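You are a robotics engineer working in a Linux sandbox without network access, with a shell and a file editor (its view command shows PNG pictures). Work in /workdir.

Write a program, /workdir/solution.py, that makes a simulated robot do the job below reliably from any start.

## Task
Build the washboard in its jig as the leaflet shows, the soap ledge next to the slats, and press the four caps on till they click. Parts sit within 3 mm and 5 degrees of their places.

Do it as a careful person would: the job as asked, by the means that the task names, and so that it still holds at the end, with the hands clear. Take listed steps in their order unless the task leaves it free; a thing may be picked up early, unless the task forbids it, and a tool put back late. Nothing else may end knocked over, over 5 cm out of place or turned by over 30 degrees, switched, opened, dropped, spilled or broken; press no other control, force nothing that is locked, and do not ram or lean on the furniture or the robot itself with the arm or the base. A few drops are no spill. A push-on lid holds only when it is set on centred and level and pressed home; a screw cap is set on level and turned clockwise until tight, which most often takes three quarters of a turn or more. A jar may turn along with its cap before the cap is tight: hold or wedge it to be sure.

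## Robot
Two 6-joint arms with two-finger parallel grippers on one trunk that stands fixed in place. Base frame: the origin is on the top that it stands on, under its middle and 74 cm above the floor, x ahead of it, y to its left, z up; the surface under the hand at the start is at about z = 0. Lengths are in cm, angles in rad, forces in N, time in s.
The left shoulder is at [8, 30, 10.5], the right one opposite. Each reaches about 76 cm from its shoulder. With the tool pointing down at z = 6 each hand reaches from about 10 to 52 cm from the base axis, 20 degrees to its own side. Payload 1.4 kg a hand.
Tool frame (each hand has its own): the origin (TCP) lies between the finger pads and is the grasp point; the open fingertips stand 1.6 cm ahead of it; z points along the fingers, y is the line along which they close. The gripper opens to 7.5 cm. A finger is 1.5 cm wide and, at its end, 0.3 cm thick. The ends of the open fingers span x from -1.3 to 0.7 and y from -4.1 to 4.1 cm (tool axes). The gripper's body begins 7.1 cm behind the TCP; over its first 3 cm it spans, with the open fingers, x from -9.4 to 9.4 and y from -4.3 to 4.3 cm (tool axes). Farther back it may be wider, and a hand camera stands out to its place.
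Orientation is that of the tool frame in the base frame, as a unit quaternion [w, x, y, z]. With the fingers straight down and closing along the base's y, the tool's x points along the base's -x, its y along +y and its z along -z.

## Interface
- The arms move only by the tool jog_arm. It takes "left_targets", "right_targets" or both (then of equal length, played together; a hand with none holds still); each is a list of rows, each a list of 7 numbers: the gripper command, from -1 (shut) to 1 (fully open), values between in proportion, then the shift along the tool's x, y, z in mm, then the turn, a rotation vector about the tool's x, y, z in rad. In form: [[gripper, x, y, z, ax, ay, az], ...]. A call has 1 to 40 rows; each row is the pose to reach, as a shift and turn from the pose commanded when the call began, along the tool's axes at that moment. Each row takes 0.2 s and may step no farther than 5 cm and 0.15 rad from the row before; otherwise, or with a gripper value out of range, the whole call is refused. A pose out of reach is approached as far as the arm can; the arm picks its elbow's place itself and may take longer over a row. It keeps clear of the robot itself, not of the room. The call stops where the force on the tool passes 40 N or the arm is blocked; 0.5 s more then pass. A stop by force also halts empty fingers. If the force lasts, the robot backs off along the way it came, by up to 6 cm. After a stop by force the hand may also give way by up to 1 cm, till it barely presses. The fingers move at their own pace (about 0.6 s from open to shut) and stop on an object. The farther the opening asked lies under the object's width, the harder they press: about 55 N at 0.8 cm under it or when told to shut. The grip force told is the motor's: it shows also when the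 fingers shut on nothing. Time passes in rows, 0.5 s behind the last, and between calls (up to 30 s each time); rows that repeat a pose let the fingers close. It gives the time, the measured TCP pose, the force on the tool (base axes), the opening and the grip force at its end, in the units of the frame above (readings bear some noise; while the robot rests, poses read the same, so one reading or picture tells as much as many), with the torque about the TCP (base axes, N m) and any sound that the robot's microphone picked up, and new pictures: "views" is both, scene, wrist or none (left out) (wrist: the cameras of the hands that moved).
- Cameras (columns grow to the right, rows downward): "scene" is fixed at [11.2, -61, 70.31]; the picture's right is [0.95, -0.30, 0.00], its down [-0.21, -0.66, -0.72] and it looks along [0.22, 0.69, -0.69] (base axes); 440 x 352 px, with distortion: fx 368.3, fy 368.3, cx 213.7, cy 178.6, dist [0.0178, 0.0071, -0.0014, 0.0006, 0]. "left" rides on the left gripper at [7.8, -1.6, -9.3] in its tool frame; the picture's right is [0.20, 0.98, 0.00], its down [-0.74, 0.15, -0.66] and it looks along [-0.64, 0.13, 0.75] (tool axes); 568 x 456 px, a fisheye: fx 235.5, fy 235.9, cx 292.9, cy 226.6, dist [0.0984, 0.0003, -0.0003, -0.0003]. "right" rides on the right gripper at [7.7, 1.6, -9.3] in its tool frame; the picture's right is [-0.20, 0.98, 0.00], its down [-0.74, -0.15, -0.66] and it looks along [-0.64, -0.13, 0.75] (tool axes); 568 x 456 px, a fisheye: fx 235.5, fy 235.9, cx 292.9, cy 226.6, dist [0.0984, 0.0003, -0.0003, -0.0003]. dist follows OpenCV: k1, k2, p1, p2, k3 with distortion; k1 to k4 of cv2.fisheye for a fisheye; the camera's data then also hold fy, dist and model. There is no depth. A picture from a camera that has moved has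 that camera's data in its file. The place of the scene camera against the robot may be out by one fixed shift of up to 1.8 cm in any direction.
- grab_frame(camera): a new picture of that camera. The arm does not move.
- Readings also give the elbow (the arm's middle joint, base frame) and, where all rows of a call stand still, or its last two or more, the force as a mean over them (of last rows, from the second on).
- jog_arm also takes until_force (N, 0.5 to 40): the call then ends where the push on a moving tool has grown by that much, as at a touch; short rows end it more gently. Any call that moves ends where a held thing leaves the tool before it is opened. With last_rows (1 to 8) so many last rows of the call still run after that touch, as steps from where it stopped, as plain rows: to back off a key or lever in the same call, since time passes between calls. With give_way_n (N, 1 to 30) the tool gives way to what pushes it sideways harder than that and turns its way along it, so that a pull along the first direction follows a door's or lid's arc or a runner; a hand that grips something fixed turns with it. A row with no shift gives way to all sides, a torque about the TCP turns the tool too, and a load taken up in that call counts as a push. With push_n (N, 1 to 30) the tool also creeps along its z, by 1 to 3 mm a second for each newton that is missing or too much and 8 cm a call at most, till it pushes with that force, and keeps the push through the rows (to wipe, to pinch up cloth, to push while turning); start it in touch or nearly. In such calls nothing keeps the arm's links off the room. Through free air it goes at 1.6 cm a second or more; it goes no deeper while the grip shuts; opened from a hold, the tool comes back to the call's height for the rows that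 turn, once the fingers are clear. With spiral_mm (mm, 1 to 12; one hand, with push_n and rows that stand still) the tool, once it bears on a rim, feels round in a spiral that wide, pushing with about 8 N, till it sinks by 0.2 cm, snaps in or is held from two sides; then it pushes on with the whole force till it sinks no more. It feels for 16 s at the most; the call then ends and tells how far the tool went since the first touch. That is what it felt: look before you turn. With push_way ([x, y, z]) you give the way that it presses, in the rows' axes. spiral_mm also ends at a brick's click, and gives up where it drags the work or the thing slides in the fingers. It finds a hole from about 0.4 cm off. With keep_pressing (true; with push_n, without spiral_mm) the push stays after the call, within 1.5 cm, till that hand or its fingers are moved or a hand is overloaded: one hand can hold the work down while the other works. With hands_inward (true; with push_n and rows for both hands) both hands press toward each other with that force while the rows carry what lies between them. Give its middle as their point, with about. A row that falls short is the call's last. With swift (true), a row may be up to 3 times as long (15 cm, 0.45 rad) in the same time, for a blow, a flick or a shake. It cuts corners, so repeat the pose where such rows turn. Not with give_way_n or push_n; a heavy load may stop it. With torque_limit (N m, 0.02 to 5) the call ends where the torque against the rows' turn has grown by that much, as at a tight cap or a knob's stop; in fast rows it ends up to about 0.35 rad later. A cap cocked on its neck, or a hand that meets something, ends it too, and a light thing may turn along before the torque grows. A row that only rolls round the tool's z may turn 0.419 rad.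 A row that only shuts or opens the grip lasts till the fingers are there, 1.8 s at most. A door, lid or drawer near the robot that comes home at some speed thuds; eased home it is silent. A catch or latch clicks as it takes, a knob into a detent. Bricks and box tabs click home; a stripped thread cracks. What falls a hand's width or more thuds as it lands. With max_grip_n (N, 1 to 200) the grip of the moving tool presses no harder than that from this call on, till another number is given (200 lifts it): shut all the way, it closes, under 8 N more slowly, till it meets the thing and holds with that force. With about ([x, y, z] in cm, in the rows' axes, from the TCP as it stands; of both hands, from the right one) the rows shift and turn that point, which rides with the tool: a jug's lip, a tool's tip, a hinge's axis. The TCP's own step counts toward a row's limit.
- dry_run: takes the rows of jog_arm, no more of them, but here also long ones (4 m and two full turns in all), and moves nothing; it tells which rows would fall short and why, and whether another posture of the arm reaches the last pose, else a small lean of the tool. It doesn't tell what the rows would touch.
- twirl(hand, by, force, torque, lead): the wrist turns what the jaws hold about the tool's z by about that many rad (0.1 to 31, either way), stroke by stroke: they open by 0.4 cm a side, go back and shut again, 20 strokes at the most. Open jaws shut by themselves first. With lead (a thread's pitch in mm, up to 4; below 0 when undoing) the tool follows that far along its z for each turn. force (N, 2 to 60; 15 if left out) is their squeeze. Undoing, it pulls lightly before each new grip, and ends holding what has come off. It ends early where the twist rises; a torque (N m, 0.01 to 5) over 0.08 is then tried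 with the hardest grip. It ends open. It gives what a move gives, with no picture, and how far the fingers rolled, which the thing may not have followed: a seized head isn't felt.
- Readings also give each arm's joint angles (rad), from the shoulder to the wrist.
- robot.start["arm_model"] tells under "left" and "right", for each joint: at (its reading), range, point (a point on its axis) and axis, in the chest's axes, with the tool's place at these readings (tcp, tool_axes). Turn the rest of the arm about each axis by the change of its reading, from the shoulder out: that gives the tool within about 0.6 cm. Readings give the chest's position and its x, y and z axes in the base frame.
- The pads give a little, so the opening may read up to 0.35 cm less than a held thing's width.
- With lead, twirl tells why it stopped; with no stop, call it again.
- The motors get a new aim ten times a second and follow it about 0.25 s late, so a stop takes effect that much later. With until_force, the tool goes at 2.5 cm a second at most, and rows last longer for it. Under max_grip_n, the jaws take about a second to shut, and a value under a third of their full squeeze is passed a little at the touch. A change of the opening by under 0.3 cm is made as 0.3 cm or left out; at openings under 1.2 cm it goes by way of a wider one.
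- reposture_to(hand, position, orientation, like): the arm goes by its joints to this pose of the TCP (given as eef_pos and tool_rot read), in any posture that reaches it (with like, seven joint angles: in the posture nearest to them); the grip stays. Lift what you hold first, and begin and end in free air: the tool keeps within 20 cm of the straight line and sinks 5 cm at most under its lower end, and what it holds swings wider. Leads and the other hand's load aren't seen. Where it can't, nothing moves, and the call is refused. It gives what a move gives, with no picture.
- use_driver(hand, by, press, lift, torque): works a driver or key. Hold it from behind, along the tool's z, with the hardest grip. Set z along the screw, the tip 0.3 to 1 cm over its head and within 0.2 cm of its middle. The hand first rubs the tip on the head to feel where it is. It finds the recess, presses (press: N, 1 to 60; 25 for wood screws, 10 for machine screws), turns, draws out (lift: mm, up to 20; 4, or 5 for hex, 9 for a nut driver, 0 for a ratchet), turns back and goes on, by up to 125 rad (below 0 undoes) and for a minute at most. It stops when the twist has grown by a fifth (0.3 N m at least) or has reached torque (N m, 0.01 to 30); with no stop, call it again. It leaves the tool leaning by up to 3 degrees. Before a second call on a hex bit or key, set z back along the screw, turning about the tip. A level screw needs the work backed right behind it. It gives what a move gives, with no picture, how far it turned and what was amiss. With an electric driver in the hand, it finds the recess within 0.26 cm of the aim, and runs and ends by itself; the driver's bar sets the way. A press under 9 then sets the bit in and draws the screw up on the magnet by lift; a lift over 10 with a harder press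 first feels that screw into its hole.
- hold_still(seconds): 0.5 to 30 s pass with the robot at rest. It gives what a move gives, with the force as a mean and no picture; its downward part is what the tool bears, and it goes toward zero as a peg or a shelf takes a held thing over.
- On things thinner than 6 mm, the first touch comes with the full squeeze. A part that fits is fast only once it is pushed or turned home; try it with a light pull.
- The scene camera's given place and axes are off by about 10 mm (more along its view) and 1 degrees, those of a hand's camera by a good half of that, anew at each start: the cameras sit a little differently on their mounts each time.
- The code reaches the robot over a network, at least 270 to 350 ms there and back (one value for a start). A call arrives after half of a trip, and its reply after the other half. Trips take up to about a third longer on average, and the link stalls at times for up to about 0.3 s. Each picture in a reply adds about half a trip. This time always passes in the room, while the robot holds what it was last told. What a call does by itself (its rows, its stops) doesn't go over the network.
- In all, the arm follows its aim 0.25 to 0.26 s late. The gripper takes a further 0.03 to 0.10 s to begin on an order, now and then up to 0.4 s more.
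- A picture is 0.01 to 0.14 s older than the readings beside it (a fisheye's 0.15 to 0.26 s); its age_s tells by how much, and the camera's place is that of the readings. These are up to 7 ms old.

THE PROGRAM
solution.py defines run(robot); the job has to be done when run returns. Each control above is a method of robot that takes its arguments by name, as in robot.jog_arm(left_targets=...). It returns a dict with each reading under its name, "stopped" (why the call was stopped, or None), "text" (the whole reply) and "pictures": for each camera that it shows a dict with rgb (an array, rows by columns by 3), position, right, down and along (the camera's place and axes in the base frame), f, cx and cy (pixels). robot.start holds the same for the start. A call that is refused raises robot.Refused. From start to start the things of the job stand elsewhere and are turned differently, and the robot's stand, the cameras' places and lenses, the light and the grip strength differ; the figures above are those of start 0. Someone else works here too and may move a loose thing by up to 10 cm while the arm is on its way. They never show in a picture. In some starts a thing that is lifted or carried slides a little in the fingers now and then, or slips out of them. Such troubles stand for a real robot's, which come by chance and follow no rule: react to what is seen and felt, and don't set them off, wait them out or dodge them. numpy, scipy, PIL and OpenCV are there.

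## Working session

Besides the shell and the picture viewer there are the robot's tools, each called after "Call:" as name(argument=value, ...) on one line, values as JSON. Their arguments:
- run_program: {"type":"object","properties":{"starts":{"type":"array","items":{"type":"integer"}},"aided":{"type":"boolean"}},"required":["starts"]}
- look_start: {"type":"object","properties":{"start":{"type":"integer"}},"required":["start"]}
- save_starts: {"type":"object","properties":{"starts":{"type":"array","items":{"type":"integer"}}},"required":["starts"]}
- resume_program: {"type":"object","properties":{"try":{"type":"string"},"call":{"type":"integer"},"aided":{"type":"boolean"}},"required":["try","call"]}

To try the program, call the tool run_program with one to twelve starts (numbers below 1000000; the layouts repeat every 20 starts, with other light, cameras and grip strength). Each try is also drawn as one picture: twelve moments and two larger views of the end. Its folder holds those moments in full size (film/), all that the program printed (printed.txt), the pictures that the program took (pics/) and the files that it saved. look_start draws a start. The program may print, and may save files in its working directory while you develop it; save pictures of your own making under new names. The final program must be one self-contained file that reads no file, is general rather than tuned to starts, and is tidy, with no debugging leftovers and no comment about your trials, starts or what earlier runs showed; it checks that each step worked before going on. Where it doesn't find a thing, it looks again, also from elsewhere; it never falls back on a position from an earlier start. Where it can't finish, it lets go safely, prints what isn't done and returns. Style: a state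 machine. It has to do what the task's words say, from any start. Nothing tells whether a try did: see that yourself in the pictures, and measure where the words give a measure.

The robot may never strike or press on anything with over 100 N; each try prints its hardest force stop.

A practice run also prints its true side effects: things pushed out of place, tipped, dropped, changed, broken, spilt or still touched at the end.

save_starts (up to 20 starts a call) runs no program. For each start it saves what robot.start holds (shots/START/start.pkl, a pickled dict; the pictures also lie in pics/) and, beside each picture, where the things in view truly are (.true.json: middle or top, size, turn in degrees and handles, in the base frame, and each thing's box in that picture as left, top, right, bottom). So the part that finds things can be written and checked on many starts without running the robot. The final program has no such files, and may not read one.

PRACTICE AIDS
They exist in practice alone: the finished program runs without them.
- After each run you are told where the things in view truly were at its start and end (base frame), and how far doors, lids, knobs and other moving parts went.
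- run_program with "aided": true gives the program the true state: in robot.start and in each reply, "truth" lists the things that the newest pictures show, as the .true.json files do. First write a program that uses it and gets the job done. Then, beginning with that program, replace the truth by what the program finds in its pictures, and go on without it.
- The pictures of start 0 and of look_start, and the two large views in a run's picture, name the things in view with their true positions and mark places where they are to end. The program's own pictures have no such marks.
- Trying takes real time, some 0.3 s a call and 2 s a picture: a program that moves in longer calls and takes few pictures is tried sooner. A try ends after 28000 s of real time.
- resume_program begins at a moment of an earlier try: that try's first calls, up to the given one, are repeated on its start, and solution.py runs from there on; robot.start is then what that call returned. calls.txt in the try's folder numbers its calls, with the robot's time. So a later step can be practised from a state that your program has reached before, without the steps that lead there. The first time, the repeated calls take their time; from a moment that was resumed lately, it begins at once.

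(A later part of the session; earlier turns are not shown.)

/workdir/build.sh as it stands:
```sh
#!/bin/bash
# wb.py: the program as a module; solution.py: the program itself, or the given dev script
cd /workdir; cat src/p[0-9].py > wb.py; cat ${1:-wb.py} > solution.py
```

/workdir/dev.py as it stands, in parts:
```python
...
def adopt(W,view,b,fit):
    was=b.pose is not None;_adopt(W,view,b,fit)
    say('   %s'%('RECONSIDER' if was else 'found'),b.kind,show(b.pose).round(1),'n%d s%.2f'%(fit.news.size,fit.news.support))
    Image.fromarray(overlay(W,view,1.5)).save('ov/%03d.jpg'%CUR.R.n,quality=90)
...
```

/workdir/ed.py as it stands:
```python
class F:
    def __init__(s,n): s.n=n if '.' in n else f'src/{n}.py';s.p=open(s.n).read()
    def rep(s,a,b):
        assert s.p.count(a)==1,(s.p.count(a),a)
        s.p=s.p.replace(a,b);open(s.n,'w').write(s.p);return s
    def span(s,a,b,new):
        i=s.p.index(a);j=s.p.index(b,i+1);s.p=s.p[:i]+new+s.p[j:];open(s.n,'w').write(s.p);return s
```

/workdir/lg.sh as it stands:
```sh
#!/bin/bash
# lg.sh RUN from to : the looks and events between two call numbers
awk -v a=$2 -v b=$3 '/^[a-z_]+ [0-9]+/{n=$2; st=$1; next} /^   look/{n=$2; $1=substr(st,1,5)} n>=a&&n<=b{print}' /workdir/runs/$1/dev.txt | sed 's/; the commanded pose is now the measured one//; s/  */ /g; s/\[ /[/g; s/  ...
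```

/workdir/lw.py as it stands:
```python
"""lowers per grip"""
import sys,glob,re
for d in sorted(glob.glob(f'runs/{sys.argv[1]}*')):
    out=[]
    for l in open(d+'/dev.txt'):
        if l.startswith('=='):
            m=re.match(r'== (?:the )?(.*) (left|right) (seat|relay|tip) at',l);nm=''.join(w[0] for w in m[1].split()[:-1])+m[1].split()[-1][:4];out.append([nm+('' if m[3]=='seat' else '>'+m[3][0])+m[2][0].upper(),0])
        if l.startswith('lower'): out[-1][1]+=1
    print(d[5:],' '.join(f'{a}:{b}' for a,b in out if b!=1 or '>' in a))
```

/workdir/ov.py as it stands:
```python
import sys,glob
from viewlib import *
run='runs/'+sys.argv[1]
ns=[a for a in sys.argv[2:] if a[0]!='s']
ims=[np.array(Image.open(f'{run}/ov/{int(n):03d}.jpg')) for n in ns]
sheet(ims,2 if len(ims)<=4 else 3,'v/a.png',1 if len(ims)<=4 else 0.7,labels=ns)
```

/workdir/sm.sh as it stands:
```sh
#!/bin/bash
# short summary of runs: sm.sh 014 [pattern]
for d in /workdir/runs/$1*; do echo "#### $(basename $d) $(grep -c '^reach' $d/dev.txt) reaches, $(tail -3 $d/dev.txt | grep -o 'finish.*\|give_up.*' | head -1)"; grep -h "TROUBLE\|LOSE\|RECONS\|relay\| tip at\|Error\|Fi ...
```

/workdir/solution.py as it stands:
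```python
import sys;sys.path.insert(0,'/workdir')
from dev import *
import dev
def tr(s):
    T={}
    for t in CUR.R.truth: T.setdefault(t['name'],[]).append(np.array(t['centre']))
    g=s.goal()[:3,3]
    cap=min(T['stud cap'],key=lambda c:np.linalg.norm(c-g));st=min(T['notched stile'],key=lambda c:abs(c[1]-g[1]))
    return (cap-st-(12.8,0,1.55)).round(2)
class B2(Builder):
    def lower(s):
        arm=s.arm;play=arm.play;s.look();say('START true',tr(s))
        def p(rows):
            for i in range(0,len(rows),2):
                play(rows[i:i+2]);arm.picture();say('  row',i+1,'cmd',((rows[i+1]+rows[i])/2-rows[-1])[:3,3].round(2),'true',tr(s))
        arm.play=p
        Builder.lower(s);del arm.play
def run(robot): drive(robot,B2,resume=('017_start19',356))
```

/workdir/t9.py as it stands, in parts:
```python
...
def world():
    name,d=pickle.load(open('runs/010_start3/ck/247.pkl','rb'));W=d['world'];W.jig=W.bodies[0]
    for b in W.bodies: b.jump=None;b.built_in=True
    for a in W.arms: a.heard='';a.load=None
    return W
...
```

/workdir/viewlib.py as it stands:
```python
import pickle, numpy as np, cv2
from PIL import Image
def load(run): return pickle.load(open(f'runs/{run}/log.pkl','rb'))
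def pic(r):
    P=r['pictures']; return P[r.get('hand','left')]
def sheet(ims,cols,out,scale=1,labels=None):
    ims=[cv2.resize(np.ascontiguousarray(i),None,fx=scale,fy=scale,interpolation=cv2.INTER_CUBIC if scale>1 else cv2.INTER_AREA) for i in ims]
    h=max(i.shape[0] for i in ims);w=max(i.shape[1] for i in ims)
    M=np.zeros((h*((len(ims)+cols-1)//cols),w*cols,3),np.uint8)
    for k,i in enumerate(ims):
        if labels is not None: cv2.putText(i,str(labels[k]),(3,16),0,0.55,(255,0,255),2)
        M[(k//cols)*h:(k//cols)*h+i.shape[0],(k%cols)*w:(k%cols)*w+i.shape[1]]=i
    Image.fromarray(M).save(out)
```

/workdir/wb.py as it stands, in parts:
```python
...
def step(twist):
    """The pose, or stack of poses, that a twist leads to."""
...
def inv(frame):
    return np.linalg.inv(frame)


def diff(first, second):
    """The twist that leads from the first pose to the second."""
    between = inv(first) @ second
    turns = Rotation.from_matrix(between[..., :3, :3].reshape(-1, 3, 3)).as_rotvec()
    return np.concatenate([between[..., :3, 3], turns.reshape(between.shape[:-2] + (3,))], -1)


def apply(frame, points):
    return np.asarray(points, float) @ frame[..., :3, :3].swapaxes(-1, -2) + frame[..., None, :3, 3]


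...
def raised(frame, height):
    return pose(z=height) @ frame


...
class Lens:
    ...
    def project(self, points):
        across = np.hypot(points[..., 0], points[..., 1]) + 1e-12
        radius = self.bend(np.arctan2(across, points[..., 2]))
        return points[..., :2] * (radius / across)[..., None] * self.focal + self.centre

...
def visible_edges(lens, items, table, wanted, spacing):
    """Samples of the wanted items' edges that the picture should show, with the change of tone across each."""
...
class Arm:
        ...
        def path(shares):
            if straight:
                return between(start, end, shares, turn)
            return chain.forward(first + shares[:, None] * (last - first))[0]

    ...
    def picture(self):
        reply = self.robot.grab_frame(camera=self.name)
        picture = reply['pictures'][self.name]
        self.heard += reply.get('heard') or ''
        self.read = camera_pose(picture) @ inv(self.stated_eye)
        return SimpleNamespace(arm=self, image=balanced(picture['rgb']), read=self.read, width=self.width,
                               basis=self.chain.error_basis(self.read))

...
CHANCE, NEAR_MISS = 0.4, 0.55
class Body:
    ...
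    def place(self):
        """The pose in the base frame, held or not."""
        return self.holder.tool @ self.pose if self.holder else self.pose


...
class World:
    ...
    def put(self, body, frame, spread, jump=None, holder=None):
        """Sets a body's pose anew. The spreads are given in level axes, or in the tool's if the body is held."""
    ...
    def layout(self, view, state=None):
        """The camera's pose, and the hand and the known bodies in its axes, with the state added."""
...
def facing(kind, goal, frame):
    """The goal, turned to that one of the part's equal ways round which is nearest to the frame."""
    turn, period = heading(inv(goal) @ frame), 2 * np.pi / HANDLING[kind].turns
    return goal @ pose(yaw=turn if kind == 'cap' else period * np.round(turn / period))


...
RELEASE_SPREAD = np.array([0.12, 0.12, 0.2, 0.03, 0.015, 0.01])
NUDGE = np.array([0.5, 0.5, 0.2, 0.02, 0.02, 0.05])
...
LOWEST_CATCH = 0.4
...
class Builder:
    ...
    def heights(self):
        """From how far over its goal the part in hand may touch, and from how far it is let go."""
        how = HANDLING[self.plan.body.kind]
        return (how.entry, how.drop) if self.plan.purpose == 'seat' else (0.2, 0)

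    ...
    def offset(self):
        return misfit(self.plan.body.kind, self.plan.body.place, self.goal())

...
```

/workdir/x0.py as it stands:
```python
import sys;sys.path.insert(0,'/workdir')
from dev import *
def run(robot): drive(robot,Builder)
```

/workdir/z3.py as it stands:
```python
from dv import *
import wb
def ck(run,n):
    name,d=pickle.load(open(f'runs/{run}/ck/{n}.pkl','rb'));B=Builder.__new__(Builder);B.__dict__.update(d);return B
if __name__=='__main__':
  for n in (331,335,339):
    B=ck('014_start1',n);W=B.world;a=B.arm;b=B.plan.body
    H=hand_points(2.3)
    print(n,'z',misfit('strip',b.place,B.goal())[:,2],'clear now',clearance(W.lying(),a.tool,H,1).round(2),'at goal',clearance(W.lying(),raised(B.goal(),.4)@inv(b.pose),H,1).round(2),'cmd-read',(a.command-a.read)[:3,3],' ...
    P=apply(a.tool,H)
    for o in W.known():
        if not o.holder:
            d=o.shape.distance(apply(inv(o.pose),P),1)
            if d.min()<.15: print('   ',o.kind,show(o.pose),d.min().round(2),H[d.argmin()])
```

```bash
cd /workdir && cat > zo.py <<'EOF'
"""zo.py RUN n n : zoomed model edges about the held body, from the checkpoint made right after look n"""
import sys,glob,os
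from z3 import *
run='runs/'+sys.argv[1];L=pickle.load(open(run+'/log.pkl','rb'));ims=[]
cks=sorted(int(os.path.basename(f)[:-4]) for f in glob.glob(run+'/ck/*.pkl'));off=cks[0]
class R1:
    def __init__(s,r): s.r=r
    def grab_frame(s,camera): return s.r
for a in sys.argv[2:]:
    n=int(a);B=ck(run[5:],n);W=B.world;arm=B.arm;arm.robot=R1(L[n-off][2]);view=arm.picture();b=B.plan.body
    cam,items=W.layout(view);E=visible_edges(arm.lens,items,inv(cam),list(range(len(items))),1.5)
    c=arm.lens.project(apply(inv(cam),(b.place[:3,3]-(0,0,.8))[None]))[0].astype(int);h=int(os.environ.get('H',40));k=600//(2*h)
    im=cv2.resize(np.pad(np.clip(view.image*1.3,0,255).astype(np.uint8),((h,h),(h,h),(0,0)))[c[1]:c[1]+2*h,c[0]:c[0]+2*h],None,fx=k,fy=k,interpolation=cv2.INTER_CUBIC)
    for p in E.pixel: cv2.circle(im,tuple((((p-c+h)+.5)*k-.5).round().astype(int).tolist()),1,(255,0,0),-1)
    ims.append(im)
sheet(ims,2,'v/a.png',1,labels=sys.argv[2:])
EOF
python zo.py 017_start19 356 368
```

```text
(no output)
```

View /workdir/v/a.png

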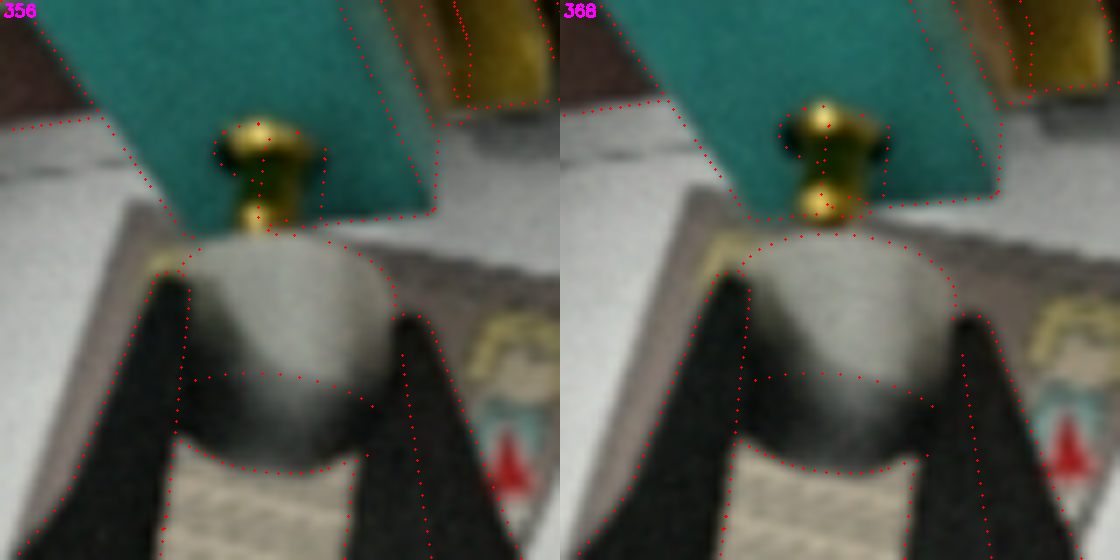

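```bash
cd /workdir && cat > st.py <<'EOF'
import sys,glob,os
from z3 import *
for d in sorted(glob.glob(f'runs/{sys.argv[1]}*')):
    n=max(int(os.path.basename(f)[:-4]) for f in glob.glob(d+'/ck/*.pkl'));B=ck(d[5:],n);print(d[5:])
    for s in B.steps:
        if s.body and s.kind in('stile','strip'):
            f=lambda T:(diff(facing(s.kind,s.local,T),T)*[1,1,1,57,57,57]).round(2)
            print('  ',s.name[4:],f(s.body.seat),'now',f(inv(B.world.jig.pose)@s.body.pose))
EOF
python st.py 017 | sed 's/  */ /g; s/\[ /[/g'; ./lg.sh 017_start19 20 75 | grep -v "^reach\|found" | cut -c1-112
```

```text
017_start0
 right stile [0. 0. 0. 0. 0. 0.] now [0.03 -0.01 0. -0. 0.01 0.04]
 left stile [0. 0. 0. 0. 0. 0.] now [-0. 0.02 0.01 -0. 0.02 -0.06]
 right strip [0. 0. 0. 0. 0. 0.] now [0. -0.04 -0. 0.01 -0.01 0.14]
 left strip [0. 0. 0. 0. 0. 0.] now [0.02 0.01 0. 0.01 0.01 -0.03]
017_start1
 right stile [0. 0. 0. 0. 0. 0.] now [-0. 0. 0. -0.01 0.01 0.01]
 left stile [0. 0. 0. 0. 0. 0.] now [-0.02 0.03 0.01 -0.01 0.02 -0.13]
 right strip [0. 0. 0. 0. 0. 0.] now [0. 0.02 0. 0. 0. -0.13]
 left strip [0. 0. 0. 0. 0. 0.] now [-0.02 0.03 0.01 0.01 -0.01 -0.06]
017_start17
 right stile [0. 0. 0. 0. 0. 0.] now [-0. -0.05 -0.02 0.02 -0.03 0.14]
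 left stile [0. 0. 0. 0. 0. 0.] now [-0. 0. -0. -0. -0. 0.]
 right strip [0. 0. 0. 0. 0. 0.] now [-0. -0.03 -0.02 0.05 0. 0. ]
 left strip [0. 0. 0. 0. 0. 0.] now [-0. -0. -0. -0. 0.01 0. ]
017_start19
 right stile [0. 0. 0. 0. 0. 0.] now [-0.02 -0.03 0. 0.01 0. 0.12]
 left stile [0. 0. 0. 0. 0. 0.] now [-0.01 0.03 0.01 -0. 0.02 -0.11]
 right strip [0. 0. 0. 0. 0. 0.] now [0.03 -0.07 0.01 0.01 0.03 0.15]
 left strip [0. 0. 0. 0. 0. 0.] now [0.03 -0.03 -0.01 -0.01 0.01 -0.05]
carry 25 l stile n320 s.64 off [-1.44 27.27 .91 .21 .84 6.79] G [-.02 .03 -.06 0. .05 .17] j414 s.56
carry 27 l stile n321 s.60 off [-.16 0. 1.3 .98 .62 -.11] G [-.02 .03 -.06 0. .05 .17] j628 s.59
align 29 l stile n319 s.61 off [-.02 .13 1.05 .21 .21 -0.] G [-.02 .03 -.06 0. .05 .17] j620 s.58
lower 31 l stile n321 s.64 off [.21 -.05 .29 -.62 .68 -.19] G [-.08 -.01 -.15 -.11 1.25 -.11] j595 s.60
align 33 l stile n326 s.60 off [-.08 .09 1.1 .11 .2 .11] G [-.08 -.01 -.15 -.11 1.25 -.11] j619 s.56
lower 35 l stile n325 s.62 off [.15 -.1 .1 -.41 -.06 -.17] G [-.08 -.01 -.15 -.11 1.25 -.11] j595 s.54
check 39 l stile n290 s.70 off [.08 -.01 .08 .05 -.01 .07] j534 s.69
== the left stile left seat at [36.7 27.7 1.7 .8 .2 5.7] cost .7 grip [-6.3 0. 1.9 0. -8. 0.] t 119.0
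carry 50 l stile n326 s.65 off [-2.65 22.69 .99 .65 .97 7.08] G [-.01 .03 -.06 -.12 .18 .22] j186 s.74
carry 52 l stile n353 s.55 off [-.56 -.02 1.94 .01 3.32 -.22] G [-.42 -.07 -.28 -.25 3.11 .15] j281 s.76
align 54 l stile n351 s.57 off [.12 .08 1.14 .2 .13 -.44] G [-.21 -.07 -.33 -.12 2.78 .02] j375 s.65
align 56 l stile n337 s.55 off [.05 -.01 1.16 .2 .19 -.08] G [-.21 -.07 -.33 -.12 2.78 .02] j380 s.66
lower 58 l stile n345 s.61 off [.38 -.09 .52 -.55 -1.6 -.43] G [-.05 -.05 -.38 .05 1.88 -.25] j372 s.64
align 60 l stile n346 s.59 off [-.2 .23 1.25 .08 .57 .42] G [-.16 -.06 -.3 -.08 2.08 -.08] j414 s.70
align 62 l stile n348 s.56 off [.12 .04 1.22 -.17 -.12 -.09] G [-.16 -.06 -.3 -.08 2.08 -.08] j335 s.66
lower 64 l stile n342 s.58 off [.31 -.13 .54 -.42 -1.61 -.3] G [-.04 -.04 -.29 .04 1.08 -.2] j380 s.64
align 66 l stile n324 s.54 off [.07 .03 1.2 .01 -.08 .01] G [-.04 -.04 -.29 .04 1.08 -.2] j335 s.68
lower 68 l stile n336 s.62 off [.13 -.06 .1 -.11 -.06 -.16] G [-.03 -.03 -.38 .12 1.63 -.21] j408 s.66
check 72 l stile n300 s.68 off [.05 -.02 .07 .19 -.23 -.13] j291 s.76
== the name board right seat at [49.8 -25.8 1.6 .8 -.1 -90.9] cost 1.2 grip [1.8 -2. 2.7 -0. -16. 180.] t 219.4
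```

```bash
cd /workdir && ./lg.sh 017_start19 270 304 | grep -v "^reach\|found" | cut -c1-112; python ov.py 017_start19 285 289
```

```text
carry 270 l strip n203 s.59 off [-.12 .13 3.09 .39 .52 -.21] G [.02 -.01 .1 -.05 -.01 -.21] j51 s.72
align 272 l strip n203 s.57 off [.04 .07 2.04 .03 .25 -.15] G [.02 -.01 .1 -.05 -.01 -.21] j61 s.74
lower 276 l strip n206 s.63 off [.03 -.01 .73 -.2 -.48 -.25] G [.02 -.03 .17 -.09 -.57 -.28] j72 s.73
align 278 l strip n204 s.59 off [.05 .09 2.04 .08 .31 .12] G [.02 -.03 .17 -.09 -.57 -.28] j58 s.72
lower 282 l strip n206 s.62 off [.02 -.04 .71 -.26 -.21 -.15] G [.02 -.03 .17 -.09 -.57 -.28] j73 s.74
align 284 l strip n203 s.59 off [-.04 .03 1.99 .22 .44 -.15] G [.02 -.03 .17 -.09 -.57 -.28] j60 s.72
lower 288 l strip n186 s.56 off [.06 -.07 .73 -.3 -.54 -.12] G [.02 -.03 .17 -.09 -.57 -.28] j64 s.74
align 290 l strip n205 s.58 off [.06 .01 2.29 .03 -.45 .19] G [.03 -.02 .18 -.09 -.84 -.26] j61 s.72
lower 294 l strip n198 s.61 off [.16 -.19 1.3 -.92 -.75 -.08] G [.03 -.02 .18 -.09 -.84 -.26] j62 s.72
align 296 l strip n205 s.58 off [.02 0. 2.21 -.07 .04 -.18] G [.03 -.02 .18 -.09 -.84 -.26] j60 s.73
lower 300 l strip n204 s.62 off [.03 -.03 .67 -.23 -.11 -.01] G [.03 -.02 .18 -.09 -.84 -.26] j72 s.75
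check 304 l strip n138 s.69 off [-.05 -.05 .14 -.22 -.13 .06] j101 s.79
== the far left cap right relay at [27.2 -38.3 1.5 0. 0. -0.] cost .4 grip [-.1 -0. 1.3 0. -8. 15.] t 892.8Traceback (most recent call last):
  File "/workdir/ov.py", line 5, in <module>
    ims=[np.array(Image.open(f'{run}/ov/{int(n):03d}.jpg')) for n in ns]
                  ~~~~~~~~~~^^^^^^^^^^^^^^^^^^^^^^^^^^^^^^
    fp = builtins.open(filename, "rb")
FileNotFoundError: [Errno 2] No such file or directory: 'runs/017_start19/ov/285.jpg'
```

View /workdir/v/a.png

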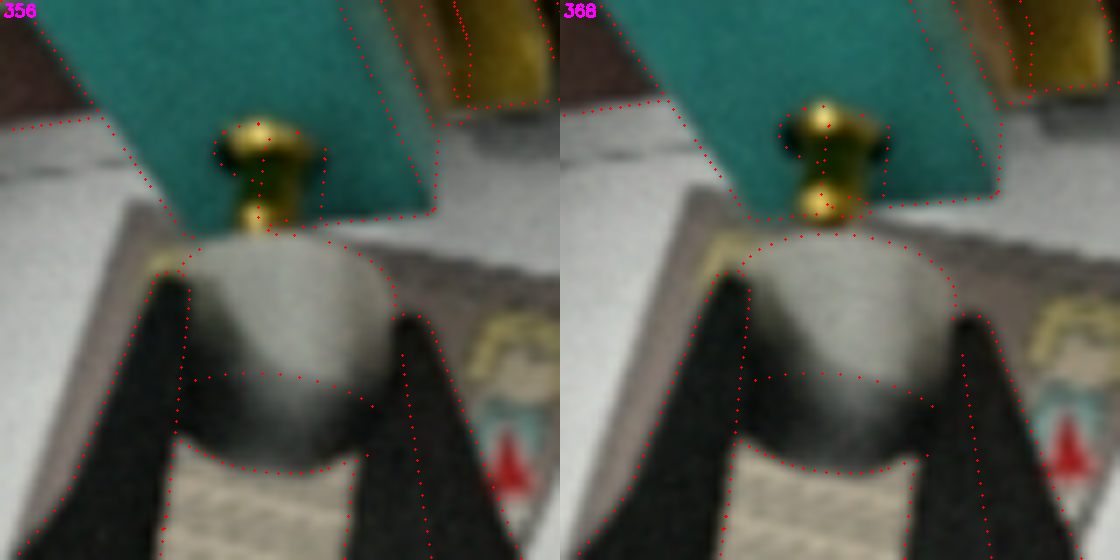

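```bash
cd /workdir && python - <<'EOF'
from ed import F
f=F('p7')
f.rep('''"""Where the step's part is to lie, given how the stiles lie in their pockets."""''','''"""Where the step's part is to lie, given how the stiles lie, or for a cap the strips."""''')
f.rep("""        for point in points:
            stile = self.steps[int(point[1] > 0)]
            shifts.append(apply(inv(jig) @ stile.body.pose @ inv(stile.local), point + (0, 0, 3))[0] - point)
""","""        bases = [other.body for other in self.steps if other.kind == ('strip' if step.kind == 'cap' else 'stile')]
        for point in points:
            base = bases[int(point[1] > 0)]
            shifts.append(apply(inv(jig) @ base.pose @ inv(base.seat), point + (0, 0, step.local[2, 3]))[0] - point)
""")
f.rep("the points where it meets a stile","the points where it is borne")
f.rep("raised(body.place, -self.heights()[1])","raised(body.place, -min(self.offset()[:, 2].mean(), self.heights()[1]))")
f.rep("if body.pose is not None and body.match.support < 0.45:","if body.pose is not None and body.match.support < CHANCE:")
f.rep("if body.pose is not None and body.match.support < 0.4:","if body.pose is not None and body.match.support < CHANCE:")
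f=F('p6')
f.rep("-4., 2, 1.7, 0.4)","-4., 2, 1.7, 0.6)")
f=F('p7')
f.rep("heights = np.r_[seeking, np.linspace(LOWEST_CATCH, drop - 0.2, 6), [drop - 0.2] * 4]","heights = np.r_[seeking, np.linspace(LOWEST_CATCH, drop - 0.25, 6), [drop - 0.25] * 4]")
f.rep("""        world.put(body, raised(body.place, -min(self.offset()[:, 2].mean(), self.heights()[1])), RELEASE_SPREAD, NUDGE)
""","""        world.put(body, raised(body.place, -self.heights()[1] * 2 / 3), RELEASE_SPREAD, NUDGE)
""")
EOF
./build.sh x0.py; python -c "import wb"
```

```text
(no output)
```

Call:
run_program(starts=[37,4,10,12,15,16,11,3])

```text
start 37: the program ran to its end; ended at 1646 s after 605 calls; force stops 0; side effects: none; picture: runs/020_start37/film.png
truly, at the start (base frame, cm): notched stile middle [37.7, 31.9, 3.3], turned -99.0 degrees; cover strip middle [38.5, 37.0, 2.1], turned -99.0 degrees; notched stile middle [36.2, 21.6, 3.3], turned -99.0 degrees; cover strip middle [36.9, 26.7, 2.1], turned -99.0 degrees; ribbed slat middle [26.2, -20.0, 2.4], turned -90.0 degrees; ribbed slat middle [30.6, -20.0, 2.4], turned -90.0 degrees; ribbed slat middle [35.0, -20.0, 2.4], turned -90.0 degrees; ribbed slat middle [39.4, -20.0, 2.4], turned -90.0 degrees; ribbed slat middle [43.8, -20.0, 2.4], turned -90.0 degrees; name board middle [50.1, -20.0, 2.4], turned -90.0 degrees; stud cap middle [27.8, -32.8, 1.6], turned 90.0 degrees; stud cap middle [32.8, -32.8, 1.6], turned 90.0 degrees; stud cap middle [38.8, -31.8, 1.6], turned -148.0 degrees; stud cap middle [43.4, -37.7, 0.8], turned -93.0 degrees; stile board middle [37.3, 29.3, 0.8], turned -99.0 degrees; slat board middle [38.8, -23.0, 0.8], turned -90.0 degrees
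truly, at the end (base frame, cm): notched stile middle [38.5, 10.3, 3.5], turned -90.0 degrees; cover strip middle [39.7, -4.4, 3.9], turned -90.0 degrees; notched stile middle [38.5, -4.3, 3.5], turned -90.0 degrees; cover strip middle [39.8, 10.2, 3.9], turned -90.0 degrees; ribbed slat middle [42.8, 3.0, 3.4], turned -90.0 degrees; ribbed slat middle [39.8, 3.0, 3.4], turned -90.0 degrees; ribbed slat middle [36.9, 3.0, 3.4], turned -90.0 degrees; ribbed slat middle [33.8, 3.0, 3.4], turned -90.0 degrees; ribbed slat middle [30.8, 3.0, 3.4], turned -90.0 degrees; name board middle [47.3, 3.0, 3.4], turned -90.0 degrees; stud cap middle [51.3, 10.3, 5.1], turned 90.0 degrees; stud cap middle [28.1, 10.3, 5.1], turned 89.0 degrees; stud cap middle [51.3, -4.3, 5.1], turned -155.0 degrees; stud cap middle [34.5, -43.0, 0.8], turned -118.0 degrees; teal t-shirt middle [32.2, -59.8, 3.5], its own corners (two of the hem, then the upper outer ends) [[34.7, -65.9, 0.1], [29.9, -60.8, 0.1], [33.2, -49.0, 0.1], [36.1, -57.5, 0.1]], the middle of its top edge [34.3, -58.3, 7.7], 17% lying open; stile board middle [37.3, 29.3, 0.8], turned -99.0 degrees

start 4: the program ran to its end; ended at 1129 s after 402 calls; force stops 0; side effects: none; picture: runs/020_start4/film.png
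truly, at the start (base frame, cm): notched stile middle [32.9, 14.2, 3.3], turned -87.0 degrees; cover strip middle [32.6, 19.4, 2.1], turned -87.0 degrees; notched stile middle [23.1, 1.8, 3.2], turned -89.0 degrees; cover strip middle [33.2, 9.0, 2.1], turned -87.0 degrees; ribbed slat middle [21.2, -35.0, 2.4], turned -90.0 degrees; ribbed slat middle [25.6, -35.0, 2.4], turned -90.0 degrees; ribbed slat middle [30.0, -35.0, 2.4], turned -90.0 degrees; ribbed slat middle [34.4, -35.0, 2.4], turned -90.0 degrees; ribbed slat middle [38.8, -35.0, 2.4], turned -90.0 degrees; name board middle [45.1, -35.0, 2.4], turned -90.0 degrees; stud cap middle [22.8, -47.8, 1.6], turned 90.0 degrees; stud cap middle [29.2, -46.5, 1.6], turned 140.0 degrees; stud cap middle [32.8, -47.8, 1.6], turned 90.0 degrees; stud cap middle [39.2, -49.3, 1.6], turned 67.0 degrees; teal t-shirt middle [27.2, -74.9, 3.5], its own corners (two of the hem, then the upper outer ends) [[29.7, -80.9, 0.1], [24.9, -75.8, 0.1], [28.3, -64.3, 0.1], [31.1, -72.5, 0.1]], the middle of its top edge [29.3, -73.3, 7.7], 17% lying open; stile board middle [33.0, 11.6, 0.8], turned -87.0 degrees
truly, at the end (base frame, cm): notched stile middle [33.5, -4.7, 3.5], turned -90.0 degrees; cover strip middle [34.7, -4.7, 3.9], turned -90.0 degrees; notched stile middle [33.5, -19.3, 3.5], turned -90.0 degrees; cover strip middle [34.7, -19.4, 3.9], turned -90.0 degrees; ribbed slat middle [25.9, -12.0, 3.4], turned -90.0 degrees; ribbed slat middle [28.8, -12.0, 3.4], turned -90.0 degrees; ribbed slat middle [31.9, -12.0, 3.4], turned -90.0 degrees; ribbed slat middle [34.8, -12.0, 3.4], turned -90.0 degrees; ribbed slat middle [37.8, -12.0, 3.4], turned -90.0 degrees; name board middle [42.3, -12.0, 3.4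], turned -90.0 degrees; stud cap middle [23.1, -19.3, 5.1], turned 88.0 degrees; stud cap middle [46.3, -19.3, 5.1], turned 154.0 degrees; stud cap middle [46.3, -4.7, 5.1], turned 89.0 degrees; stud cap middle [23.1, -4.7, 5.1], turned 64.0 degrees; slat board middle [33.8, -38.0, 0.8], turned -90.0 degrees; teal t-shirt middle [27.2, -74.9, 3.5], its own corners (two of the hem, then the upper outer ends) [[29.7, -80.9, 0.1], [24.9, -75.8, 0.1], [28.3, -64.3, 0.1], [31.1, -72.5, 0.1]], the middle of its top edge [29.3, -73.3, 7.7], 17% lying open

start 10: the program ran to its end; ended at 1707 s after 582 calls; force stops 0; side effects: none; picture: runs/020_start10/film.png
truly, at the start (base frame, cm): notched stile middle [38.8, 25.1, 3.3], turned -90.0 degrees; cover strip middle [38.8, 30.3, 2.1], turned -90.0 degrees; notched stile middle [25.6, 13.3, 2.9], turned 91.0 degrees; cover strip middle [38.8, 19.9, 2.1], turned -90.0 degrees; ribbed slat middle [26.2, -25.0, 2.4], turned -90.0 degrees; ribbed slat middle [30.6, -25.0, 2.4], turned -90.0 degrees; ribbed slat middle [35.0, -25.0, 2.4], turned -90.0 degrees; ribbed slat middle [39.4, -25.0, 2.4], turned -90.0 degrees; ribbed slat middle [43.8, -25.0, 2.4], turned -90.0 degrees; name board middle [50.1, -25.0, 2.4], turned -90.0 degrees; stud cap middle [27.8, -37.8, 1.6], turned 90.0 degrees; stud cap middle [34.2, -37.3, 1.6], turned 19.0 degrees; stud cap middle [37.8, -37.8, 1.6], turned 90.0 degrees; stud cap middle [42.8, -37.8, 1.6], turned 90.0 degrees; slat board middle [38.8, -28.0, 0.8], turned -90.0 degrees; stile board middle [38.8, 22.5, 0.8], turned -90.0 degrees
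truly, at the end (base frame, cm): notched stile middle [38.6, -9.3, 3.5], turned -90.0 degrees; cover strip middle [39.7, 5.2, 3.9], turned -90.0 degrees; notched stile middle [38.6, 5.3, 3.5], turned -90.0 degrees; cover strip middle [39.7, -9.3, 3.9], turned -90.0 degrees; ribbed slat middle [33.9, -2.0, 3.4], turned -90.0 degrees; ribbed slat middle [39.9, -2.0, 3.4], turned -90.0 degrees; ribbed slat middle [42.9, -2.0, 3.4], turned -90.0 degrees; ribbed slat middle [36.9, -2.0, 3.4], turned -90.0 degrees; ribbed slat middle [30.9, -2.0, 3.4], turned -90.0 degrees; name board middle [47.3, -2.0, 3.4], turned -90.0 degrees; stud cap middle [51.4, 5.3, 5.1], turned 87.0 degrees; stud cap middle [51.4, -9.3, 5.1], turned 18.0 degrees; stud cap middle [28.2, 5.3, 5.1], turned 90.0 degrees; stud cap middle [28.2, -9.3, 5.1], turned 88.0 degrees; teal t-shirt middle [32.2, -64.9, 3.5], its own corners (two of the hem, then the upper outer ends) [[34.7, -70.9, 0.1], [29.9, -65.8, 0.1], [33.3, -54.3, 0.1], [36.1, -62.5, 0.1]], the middle of its top edge [34.3, -63.3, 7.7], 17% lying open; slat board middle [38.8, -28.0, 0.8], turned -90.0 degrees

start 12: the program ran to its end; ended at 362 s after 167 calls; force stops 0; side effects: none; picture: runs/020_start12/film.png
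truly, at the start (base frame, cm): notched stile middle [29.2, 31.3, 3.3], turned -87.0 degrees; cover strip middle [37.0, 36.2, 2.1], turned -86.0 degrees; notched stile middle [38.0, 20.7, 3.3], turned -86.0 degrees; cover strip middle [37.7, 25.8, 2.1], turned -86.0 degrees; ribbed slat middle [26.2, -20.0, 2.4], turned -90.0 degrees; ribbed slat middle [30.6, -20.0, 2.4], turned -90.0 degrees; ribbed slat middle [35.0, -20.0, 2.4], turned -90.0 degrees; ribbed slat middle [39.4, -20.0, 2.4], turned -90.0 degrees; ribbed slat middle [43.8, -20.0, 2.4], turned -90.0 degrees; name board middle [50.1, -20.0, 2.4], turned -90.0 degrees; stud cap middle [27.8, -32.8, 1.6], turned 90.0 degrees; stud cap middle [32.8, -32.8, 1.6], turned 90.0 degrees; stud cap middle [37.8, -32.8, 1.6], turned 90.0 degrees; stud cap middle [42.8, -32.8, 1.6], turned 90.0 degrees; stile board middle [37.5, 28.4, 0.8], turned -86.0 degrees; slat board middle [38.8, -23.0, 0.8], turned -90.0 degrees
truly, at the end (base frame, cm): notched stile middle [29.2, 31.3, 3.3], turned -87.0 degrees; cover strip middle [37.0, 36.2, 2.1], turned -86.0 degrees; notched stile middle [38.5, -4.3, 3.5], turned -90.0 degrees; cover strip middle [37.7, 25.8, 2.1], turned -86.0 degrees; ribbed slat middle [26.2, -20.0, 2.4], turned -90.0 degrees; ribbed slat middle [30.6, -20.0, 2.4], turned -90.0 degrees; ribbed slat middle [35.0, -20.0, 2.4], turned -90.0 degrees; ribbed slat middle [39.4, -20.0, 2.4], turned -90.0 degrees; ribbed slat middle [43.8, -20.0, 2.4], turned -90.0 degrees; name board middle [50.1, -20.0, 2.4], turned -90.0 degrees; stud cap middle [27.8, -32.8, 1.6], turned 90.0 degrees; stud cap middle [32.8, -32.8, 1.6], turned 90.0 degrees; teal t-shirt middle [32.2, -59.9, 3.5], its own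 corners (two of the hem, then the upper outer ends) [[34.7, -65.9, 0.1], [29.9, -60.8, 0.1], [33.3, -49.3, 0.1], [36.1, -57.5, 0.1]], the middle of its top edge [34.3, -58.3, 7.7], 17% lying open; stile board middle [37.5, 28.4, 0.8], turned -86.0 degrees; slat board middle [38.8, -23.0, 0.8], turned -90.0 degrees; new soap bar middle [20.2, -80.5, 1.1], turned -94.0 degrees

start 15: the program ran to its end; ended at 1225 s after 431 calls; force stops 0; side effects: none; picture: runs/020_start15/film.png
truly, at the start (base frame, cm): notched stile middle [36.3, 31.3, 3.3], turned -78.0 degrees; cover strip middle [35.2, 36.4, 2.1], turned -78.0 degrees; notched stile middle [33.2, 20.4, 3.3], turned -77.0 degrees; cover strip middle [37.3, 26.2, 2.1], turned -78.0 degrees; ribbed slat middle [26.2, -20.0, 2.4], turned -90.0 degrees; ribbed slat middle [30.6, -20.0, 2.4], turned -90.0 degrees; ribbed slat middle [35.0, -20.0, 2.4], turned -90.0 degrees; ribbed slat middle [39.4, -20.0, 2.4], turned -90.0 degrees; ribbed slat middle [43.8, -20.0, 2.4], turned -90.0 degrees; name board middle [50.1, -20.0, 2.4], turned -90.0 degrees; stud cap middle [27.8, -32.8, 1.6], turned 90.0 degrees; stud cap middle [33.9, -32.2, 1.6], turned 58.0 degrees; stud cap middle [39.2, -31.8, 1.6], turned -32.0 degrees; stud cap middle [42.8, -32.8, 1.6], turned 90.0 degrees; stile board middle [36.8, 28.7, 0.8], turned -78.0 degrees; slat board middle [38.8, -23.0, 0.8], turned -90.0 degrees
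truly, at the end (base frame, cm): notched stile middle [38.5, -4.3, 3.5], turned -90.0 degrees; cover strip middle [39.7, 10.3, 3.9], turned -90.0 degrees; notched stile middle [38.5, 10.3, 3.5], turned -90.0 degrees; cover strip middle [39.6, -4.4, 3.9], turned -90.0 degrees; ribbed slat middle [42.8, 3.0, 3.4], turned -90.0 degrees; ribbed slat middle [39.8, 3.1, 3.4], turned -90.0 degrees; ribbed slat middle [36.8, 3.1, 3.4], turned -90.0 degrees; ribbed slat middle [33.8, 3.0, 3.4], turned -90.0 degrees; ribbed slat middle [30.8, 3.1, 3.4], turned -90.0 degrees; name board middle [47.3, 3.0, 3.4], turned -90.0 degrees; stud cap middle [51.3, 10.3, 5.1], turned 90.0 degrees; stud cap middle [28.1, 10.3, 5.1], turned 56.0 degrees; stud cap middle [28.1, -4.3, 5.1], turned -35.0 degrees; stud cap middle [51.3, -4.3, 5.1], turned 90.0 degrees; teal t-shirt middle [32.2, -59.9, 3.5], its own corners (two of the hem, then the upper outer ends) [[34.7, -65.9, 0.1], [29.9, -60.8, 0.1], [33.3, -49.3, 0.1], [36.1, -57.5, 0.1]], the middle of its top edge [34.3, -58.3, 7.7], 17% lying open; stile board middle [36.8, 28.7, 0.8], turned -78.0 degrees

start 16: the program ran to its end; ended at 1600 s after 562 calls; force stops 0; side effects: none; picture: runs/020_start16/film.png
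truly, at the start (base frame, cm): notched stile middle [31.9, 27.2, 3.3], turned -92.0 degrees; cover strip middle [32.1, 32.4, 2.1], turned -92.0 degrees; notched stile middle [28.7, 16.7, 3.3], turned 85.0 degrees; cover strip middle [31.7, 22.0, 2.1], turned -92.0 degrees; ribbed slat middle [21.2, -25.0, 2.4], turned -90.0 degrees; ribbed slat middle [25.6, -25.0, 2.4], turned -90.0 degrees; ribbed slat middle [30.0, -25.0, 2.4], turned -90.0 degrees; ribbed slat middle [34.4, -25.0, 2.4], turned -90.0 degrees; ribbed slat middle [38.8, -25.0, 2.4], turned -90.0 degrees; name board middle [45.1, -25.0, 2.4], turned -90.0 degrees; stud cap middle [22.8, -37.8, 1.6], turned 90.0 degrees; stud cap middle [27.8, -37.8, 1.6], turned 90.0 degrees; stud cap middle [32.8, -37.8, 1.6], turned 90.0 degrees; stud cap middle [36.5, -37.6, 1.6], turned -18.0 degrees; slat board middle [33.8, -28.0, 0.8], turned -90.0 degrees; stile board middle [31.8, 24.6, 0.8], turned -92.0 degrees
truly, at the end (base frame, cm): notched stile middle [33.5, -9.3, 3.5], turned -90.0 degrees; cover strip middle [34.7, 5.4, 3.9], turned -90.0 degrees; notched stile middle [33.5, 5.3, 3.5], turned -90.0 degrees; cover strip middle [34.8, -9.4, 3.9], turned -90.0 degrees; ribbed slat middle [25.9, -1.9, 3.4], turned -90.0 degrees; ribbed slat middle [28.9, -1.9, 3.4], turned -90.0 degrees; ribbed slat middle [34.9, -1.9, 3.4], turned -90.0 degrees; ribbed slat middle [37.9, -1.9, 3.4], turned -90.0 degrees; ribbed slat middle [31.8, -2.0, 3.4], turned -90.0 degrees; name board middle [42.3, -1.9, 3.4], turned -90.0 degrees; stud cap middle [23.1, 5.3, 5.1], turned 88.0 degrees; stud cap middle [46.3, -9.3, 5.1], turned 87.0 degrees; stud cap middle [46.3, 5.3, 5.1], turned -21.0 degrees; slat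 board middle [33.8, -28.0, 0.8], turned -90.0 degrees; teal t-shirt middle [27.2, -64.9, 3.5], its own corners (two of the hem, then the upper outer ends) [[29.7, -70.9, 0.1], [24.9, -65.8, 0.1], [28.3, -54.3, 0.1], [31.1, -62.5, 0.1]], the middle of its top edge [29.3, -63.3, 7.7], 17% lying open; stile board middle [31.8, 24.6, 0.8], turned -92.0 degrees

start 11: the program ran to its end; ended at 352 s after 124 calls; force stops 0; side effects: wash head is still touched; picture: runs/020_start11/film.png
truly, at the start (base frame, cm): notched stile middle [37.7, 34.3, 3.3], turned -89.0 degrees; cover strip middle [37.6, 39.5, 2.1], turned -89.0 degrees; notched stile middle [38.0, 23.9, 3.3], turned -89.0 degrees; cover strip middle [37.9, 29.1, 2.1], turned -89.0 degrees; ribbed slat middle [25.6, -14.5, 2.4], turned -92.0 degrees; ribbed slat middle [30.0, -14.6, 2.4], turned -92.0 degrees; ribbed slat middle [34.4, -14.8, 2.4], turned -92.0 degrees; ribbed slat middle [38.8, -14.9, 2.4], turned -92.0 degrees; ribbed slat middle [43.2, -15.0, 2.4], turned -92.0 degrees; name board middle [49.5, -15.2, 2.4], turned -92.0 degrees; stud cap middle [26.9, -27.4, 1.6], turned 88.0 degrees; stud cap middle [31.9, -27.5, 1.6], turned 88.0 degrees; stud cap middle [36.9, -27.6, 1.6], turned 88.0 degrees; stud cap middle [46.1, -26.3, 1.6], turned -102.0 degrees; stile board middle [37.8, 31.7, 0.8], turned -89.0 degrees; slat board middle [38.1, -17.9, 0.8], turned -92.0 degrees
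truly, at the end (base frame, cm): notched stile middle [38.6, 0.6, 3.5], turned -90.0 degrees; cover strip middle [37.6, 39.5, 2.1], turned -89.0 degrees; notched stile middle [38.5, 15.3, 3.5], turned -90.0 degrees; cover strip middle [37.9, 29.1, 2.1], turned -89.0 degrees; ribbed slat middle [25.6, -14.5, 2.4], turned -92.0 degrees; ribbed slat middle [30.0, -14.6, 2.4], turned -92.0 degrees; ribbed slat middle [34.4, -14.8, 2.4], turned -92.0 degrees; ribbed slat middle [38.8, -14.9, 2.4], turned -92.0 degrees; ribbed slat middle [43.2, -15.0, 2.4], turned -92.0 degrees; name board middle [47.3, 7.9, 3.3], turned -90.0 degrees; stud cap middle [26.9, -27.4, 1.6], turned 88.0 degrees; stud cap middle [31.9, -27.5, 1.6], turned 88.0 degrees; stud cap middle [36.9, -27.6, 1.6], turned 88.0 degrees; stud cap middle [46.1, -26.3, 1.6], turned -102.0 degrees; washboard jig middle [38.5, 8.0, 1.3], turned -90.0 degrees; washboard leaflet middle [64.8, 8.0, 13.3], turned -90.0 degrees

start 3: the program ran to its end; ended at 469 s after 183 calls; force stops 1, the hardest at 42 N; side effects: wash jig was pushed out of place; picture: runs/020_start3/film.png
truly, at the start (base frame, cm): notched stile middle [35.5, 28.6, 3.3], turned -88.0 degrees; cover strip middle [35.4, 33.8, 2.1], turned -88.0 degrees; notched stile middle [35.9, 18.2, 3.3], turned -88.0 degrees; cover strip middle [35.7, 23.4, 2.1], turned -88.0 degrees; ribbed slat middle [25.8, -24.8, 2.4], turned -91.0 degrees; ribbed slat middle [30.2, -24.8, 2.4], turned -91.0 degrees; ribbed slat middle [34.6, -24.9, 2.4], turned -91.0 degrees; ribbed slat middle [39.0, -25.0, 2.4], turned -91.0 degrees; ribbed slat middle [43.4, -25.0, 2.4], turned -91.0 degrees; name board middle [49.7, -25.1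, 2.4], turned -91.0 degrees; stud cap middle [28.4, -36.3, 1.6], turned -147.0 degrees; stud cap middle [32.2, -37.7, 1.6], turned 89.0 degrees; stud cap middle [37.2, -37.7, 1.6], turned 89.0 degrees; stud cap middle [44.4, -38.9, 1.6], turned 22.0 degrees; slat board middle [38.4, -28.0, 0.8], turned -91.0 degrees; stile board middle [35.6, 26.0, 0.8], turned -88.0 degrees
truly, at the end (base frame, cm): notched stile middle [22.9, 7.6, 3.5], turned -77.0 degrees; cover strip middle [35.4, 33.8, 2.1], turned -88.0 degrees; notched stile middle [26.2, -6.9, 3.7], turned -77.0 degrees; cover strip middle [35.7, 23.4, 2.1], turned -88.0 degrees; ribbed slat middle [25.8, -24.8, 2.4], turned -91.0 degrees; ribbed slat middle [30.2, -24.8, 2.4], turned -91.0 degrees; ribbed slat middle [34.6, -24.9, 2.4], turned -91.0 degrees; ribbed slat middle [39.0, -25.0, 2.4], turned -91.0 degrees; ribbed slat middle [43.4, -25.0, 2.4], turned -91.0 degrees; name board middle [15.6, 22.0, 1.3], turned -90.0 degrees; stud cap middle [28.4, -36.3, 1.6], turned -147.0 degrees; stud cap middle [32.2, -37.7, 1.6], turned 89.0 degrees; stud cap middle [37.2, -37.7, 1.6], turned 89.0 degrees; stud cap middle [44.4, -38.9, 1.6], turned 22.0 degrees; slat board middle [38.4, -28.0, 0.8], turned -91.0 degrees; washboard jig middle [24.5, 0.5, 1.3], turned -77.0 degrees
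```

```bash
cd /workdir; python lw.py 020; W=115 ./sm.sh 020 11 | grep -v "is built" | sed 's/ cost.*//; s/TROUBLE //; s/RECONSIDER/REC/'
```

```text
020_start10 lstil>rL:1 nboarR:2 s4R:2 flcap>rR:1 flcapL:7 flcapL:7 flcapL:7 flcapL:6
020_start11 nboarR:6 s1L:0
020_start12 lstilL:0 lstilL:0 lstilL:0 lstilL:0 lstilL:0 lstilL:0 lstilL:0 lstilL:0 lstilL:0 lstilL:0 lstilL:0 lstilL:0
020_start15 rstilL:0 lstilL:0 s1L:7 flcap>rR:1 flcapL:3
020_start16 rstilL:4 lstil>rL:1 lstilL:0 s3R:0 s3R:0 s3R:0 s3R:0 s3R:0 s3R:0 s3R:0 s3R:0 s3R:0 lstriL:2 flcapR:7 flcapR:3 nlcapR:4
020_start3 nboarR:6 nboarL:0 nboarL:0 nboarL:0 nboarL:0 nboarL:0 nboarL:0 nboarL:0 nboarL:0
020_start37 nboarR:2 s1R:2 s2R:2 flcap>rR:1 flcapL:2 nrcap>tR:1 nrcap>tR:1 nrcap>tR:1 nrcap>tR:1 nrcap>tR:1 nrcap>tR:1 nrcap>tR:1 nrcap>tR:1 nrcap>tR:1 nrcap>tR:1 nrcap>tR:1 nrcap>tR:1
020_start4 nboarR:0 rstriR:4 flcapR:0 nlcapR:0 frcap>tR:0 frcapR:0 frcap>tR:0 frcapR:0 frcap>tR:1 frcap>tR:1 nrcap>tR:0
#### 020_start10 20 reaches, finish 581 cpu 211
1 == the left stile left relay at [ 25.6 13.3 1.3 -0. 5.3 -179.1]
1 LOSE cap [ 53.1 -20. 3. 0. 0. 90.2] n24 s0.18
1 REC name board [ 49.7 -25.2 1.7 2.6 -0.8 -90.8] n307 s0.68
1 the far left cap, carry: there is no free way
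1 == the far left cap right relay at [ 27.4 -37.8 1.5 -0. 0.2 -1.3]
3 the far left cap, lower: the part does not go in
#### 020_start11 4 reaches, give_up 124 
1 slat 1, reach: there is no free way
14 slat 1, recover: the place is out of reach
1 Not done: slat 1, slat 2, slat 3, slat 4, slat 5, the right strip, the left strip, the far left cap, the
1 slat 1, give_up: there is no free way
#### 020_start12 13 reaches, give_up 166 
12 the left stile, reach: the fingers do not get about the part
1 Not done: the left stile, the name board, slat 1, slat 2, slat 3, slat 4, slat 5, the right strip, the l
#### 020_start15 18 reaches, finish 430 cpu 147
1 REC stile [38. 32.3 1.6 -0. 0.3 12. ] n291 s0.67
1 REC stile [34.6 21.3 1.7 -0.1 -0.3 13.3] n280 s0.69
1 LOSE stile board [35.7 29.1 0. -0. 0. 11.8] n317 s0.25
1 slat 1, lower: the part does not go in
1 REC slat [ 31.9 -19.1 1.7 -0.1 0.1 -90. ] n157 s0.77
1 == the far left cap right relay at [ 29.1 -31.9 1.6 -0.1 0. 0.9]
#### 020_start16 26 reaches, finish 561 cpu 193
1 == the left stile left relay at [ 29. 15.9 1.7 -0.5 0.1 174.3]
1 the left stile, carry: stopped in row 5 (left hand): the held thing left the tool
1 LOSE stile [25. 0.3 5.6 1. -0. 25.6] n379 s0.63
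1 REC name board [ 44.7 -26.1 1.7 2. -0.4 -90.9] n261 s0.71
1 REC slat [ 38.4 -26. 1.6 -1.4 0.1 -90.9] n161 s0.67
1 slat 3, carry: stopped in row 16 (right hand): the held thing left the tool
1 LOSE slat [ 32.9 -6.8 6.3 -0.3 0.2 -91.1] n155 s0.77
1 slat 3, grip: the fingers missed the part
1 REC slat [31.8 -8.8 3.1 -3.6 8.2 86.6] n95 s0.58
3 slat 3, grip: the fingers missed the part
1 REC slat [ 30.5 -10.6 2.7 -0.2 -9.7 86.8] n103 s0.56
#### 020_start3 11 reaches, give_up: stopped in row 19 (left hand): the arm was blocked; the commanded pose is now the measured one
1 REC stile [36. 28.4 1.7 1.1 0.1 1.7] n319 s0.68
1 the name board, align: the part does not get over its seat
1 the name board, carry: the place is out of reach
1 LOSE jig [39.1 -2.4 -0. -0.1 0. -0. ] n378 s0.18
1 the name board, lower: stopped in row 4 (right hand): the force on the tool passed its limit at 42 N (th
1 the name board, reach: the fingers do not get about the part
1 the name board, reach: stopped in row 4 (left hand): the arm was blocked (arm near the robot's body)
1 the name board, reach: the fingers do not get about the part
1 the name board, reach: stopped in row 4 (left hand): the arm was blocked (arm near the robot's body)
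1 the name board, reach: the fingers do not get about the part
1 the name board, reach: stopped in row 4 (left hand): the arm was blocked (arm near the robot's body)
#### 020_start37 26 reaches, give_up 603 
1 == the far left cap right relay at [ 27.2 -33. 1.5 -0. 0. 0.5]
1 == the near right cap right tip at [ 42.9 -37.8 0.7 0.1 0.1 -0.3]
1 LOSE cap [ 43.1 -39.2 2. 56.8 13. -2.3] n42 s0.78
1 == the near right cap right tip at [ 43.7 -38.5 0.8 0. 0. 0.2]
1 LOSE cap [ 39.9 -38.9 1.1 -48.3 -25.9 49.1] n43 s0.60
1 == the near right cap right tip at [ 39.9 -39.9 0.8 0. 0. -0.2]
1 LOSE cap [ 37. -39.1 1.1 60. -0. -30.1] n42 s0.66
1 == the near right cap right tip at [ 37.4 -38.2 0.8 0. 0. -0. ]
1 LOSE cap [ 34. -42. 1.1 -57. -12.7 28. ] n47 s0.70
1 == the near right cap right tip at [ 34. -43.2 0.8 -0. -0. -0.8]
1 LOSE cap [ 37. -39. 1.1 57. 12.3 -3.2] n39 s0.60
#### 020_start4 24 reaches, finish 401 cpu 134
1 the name board, reach: stopped in row 20 (left hand): the arm was blocked
1 REC strip [33.6 8.9 1.6 -0.4 0.1 1.8] n199 s0.74
1 REC cap [ 28.4 -46.5 1.7 -0. 90. 92.1] n32 s0.61
1 REC cap [ 21.9 -47.9 1.7 -0. 90. -91.5] n35 s0.52
1 == the far right cap right tip at [ 28.6 -46.5 1.3 0.9 88.9 89.4]
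1 REC cap [ 28.5 -46.6 1.5 -0. 0.1 88.9] n41 s0.81
1 REC cap [ 28.4 -46.8 1.7 -0. 90. -92.8] n28 s0.67
1 == the far right cap right tip at [ 28.4 -46.8 1.7 -0. 90. -92.8]
1 REC cap [ 28.5 -46.6 1.5 -0. 0. -93.2] n35 s0.86
1 REC cap [ 28.3 -46.4 1.7 -0. 90. 88. ] n36 s0.57
1 == the far right cap right tip at [ 28.3 -46.4 1.7 -0. 90. 88. ]
```

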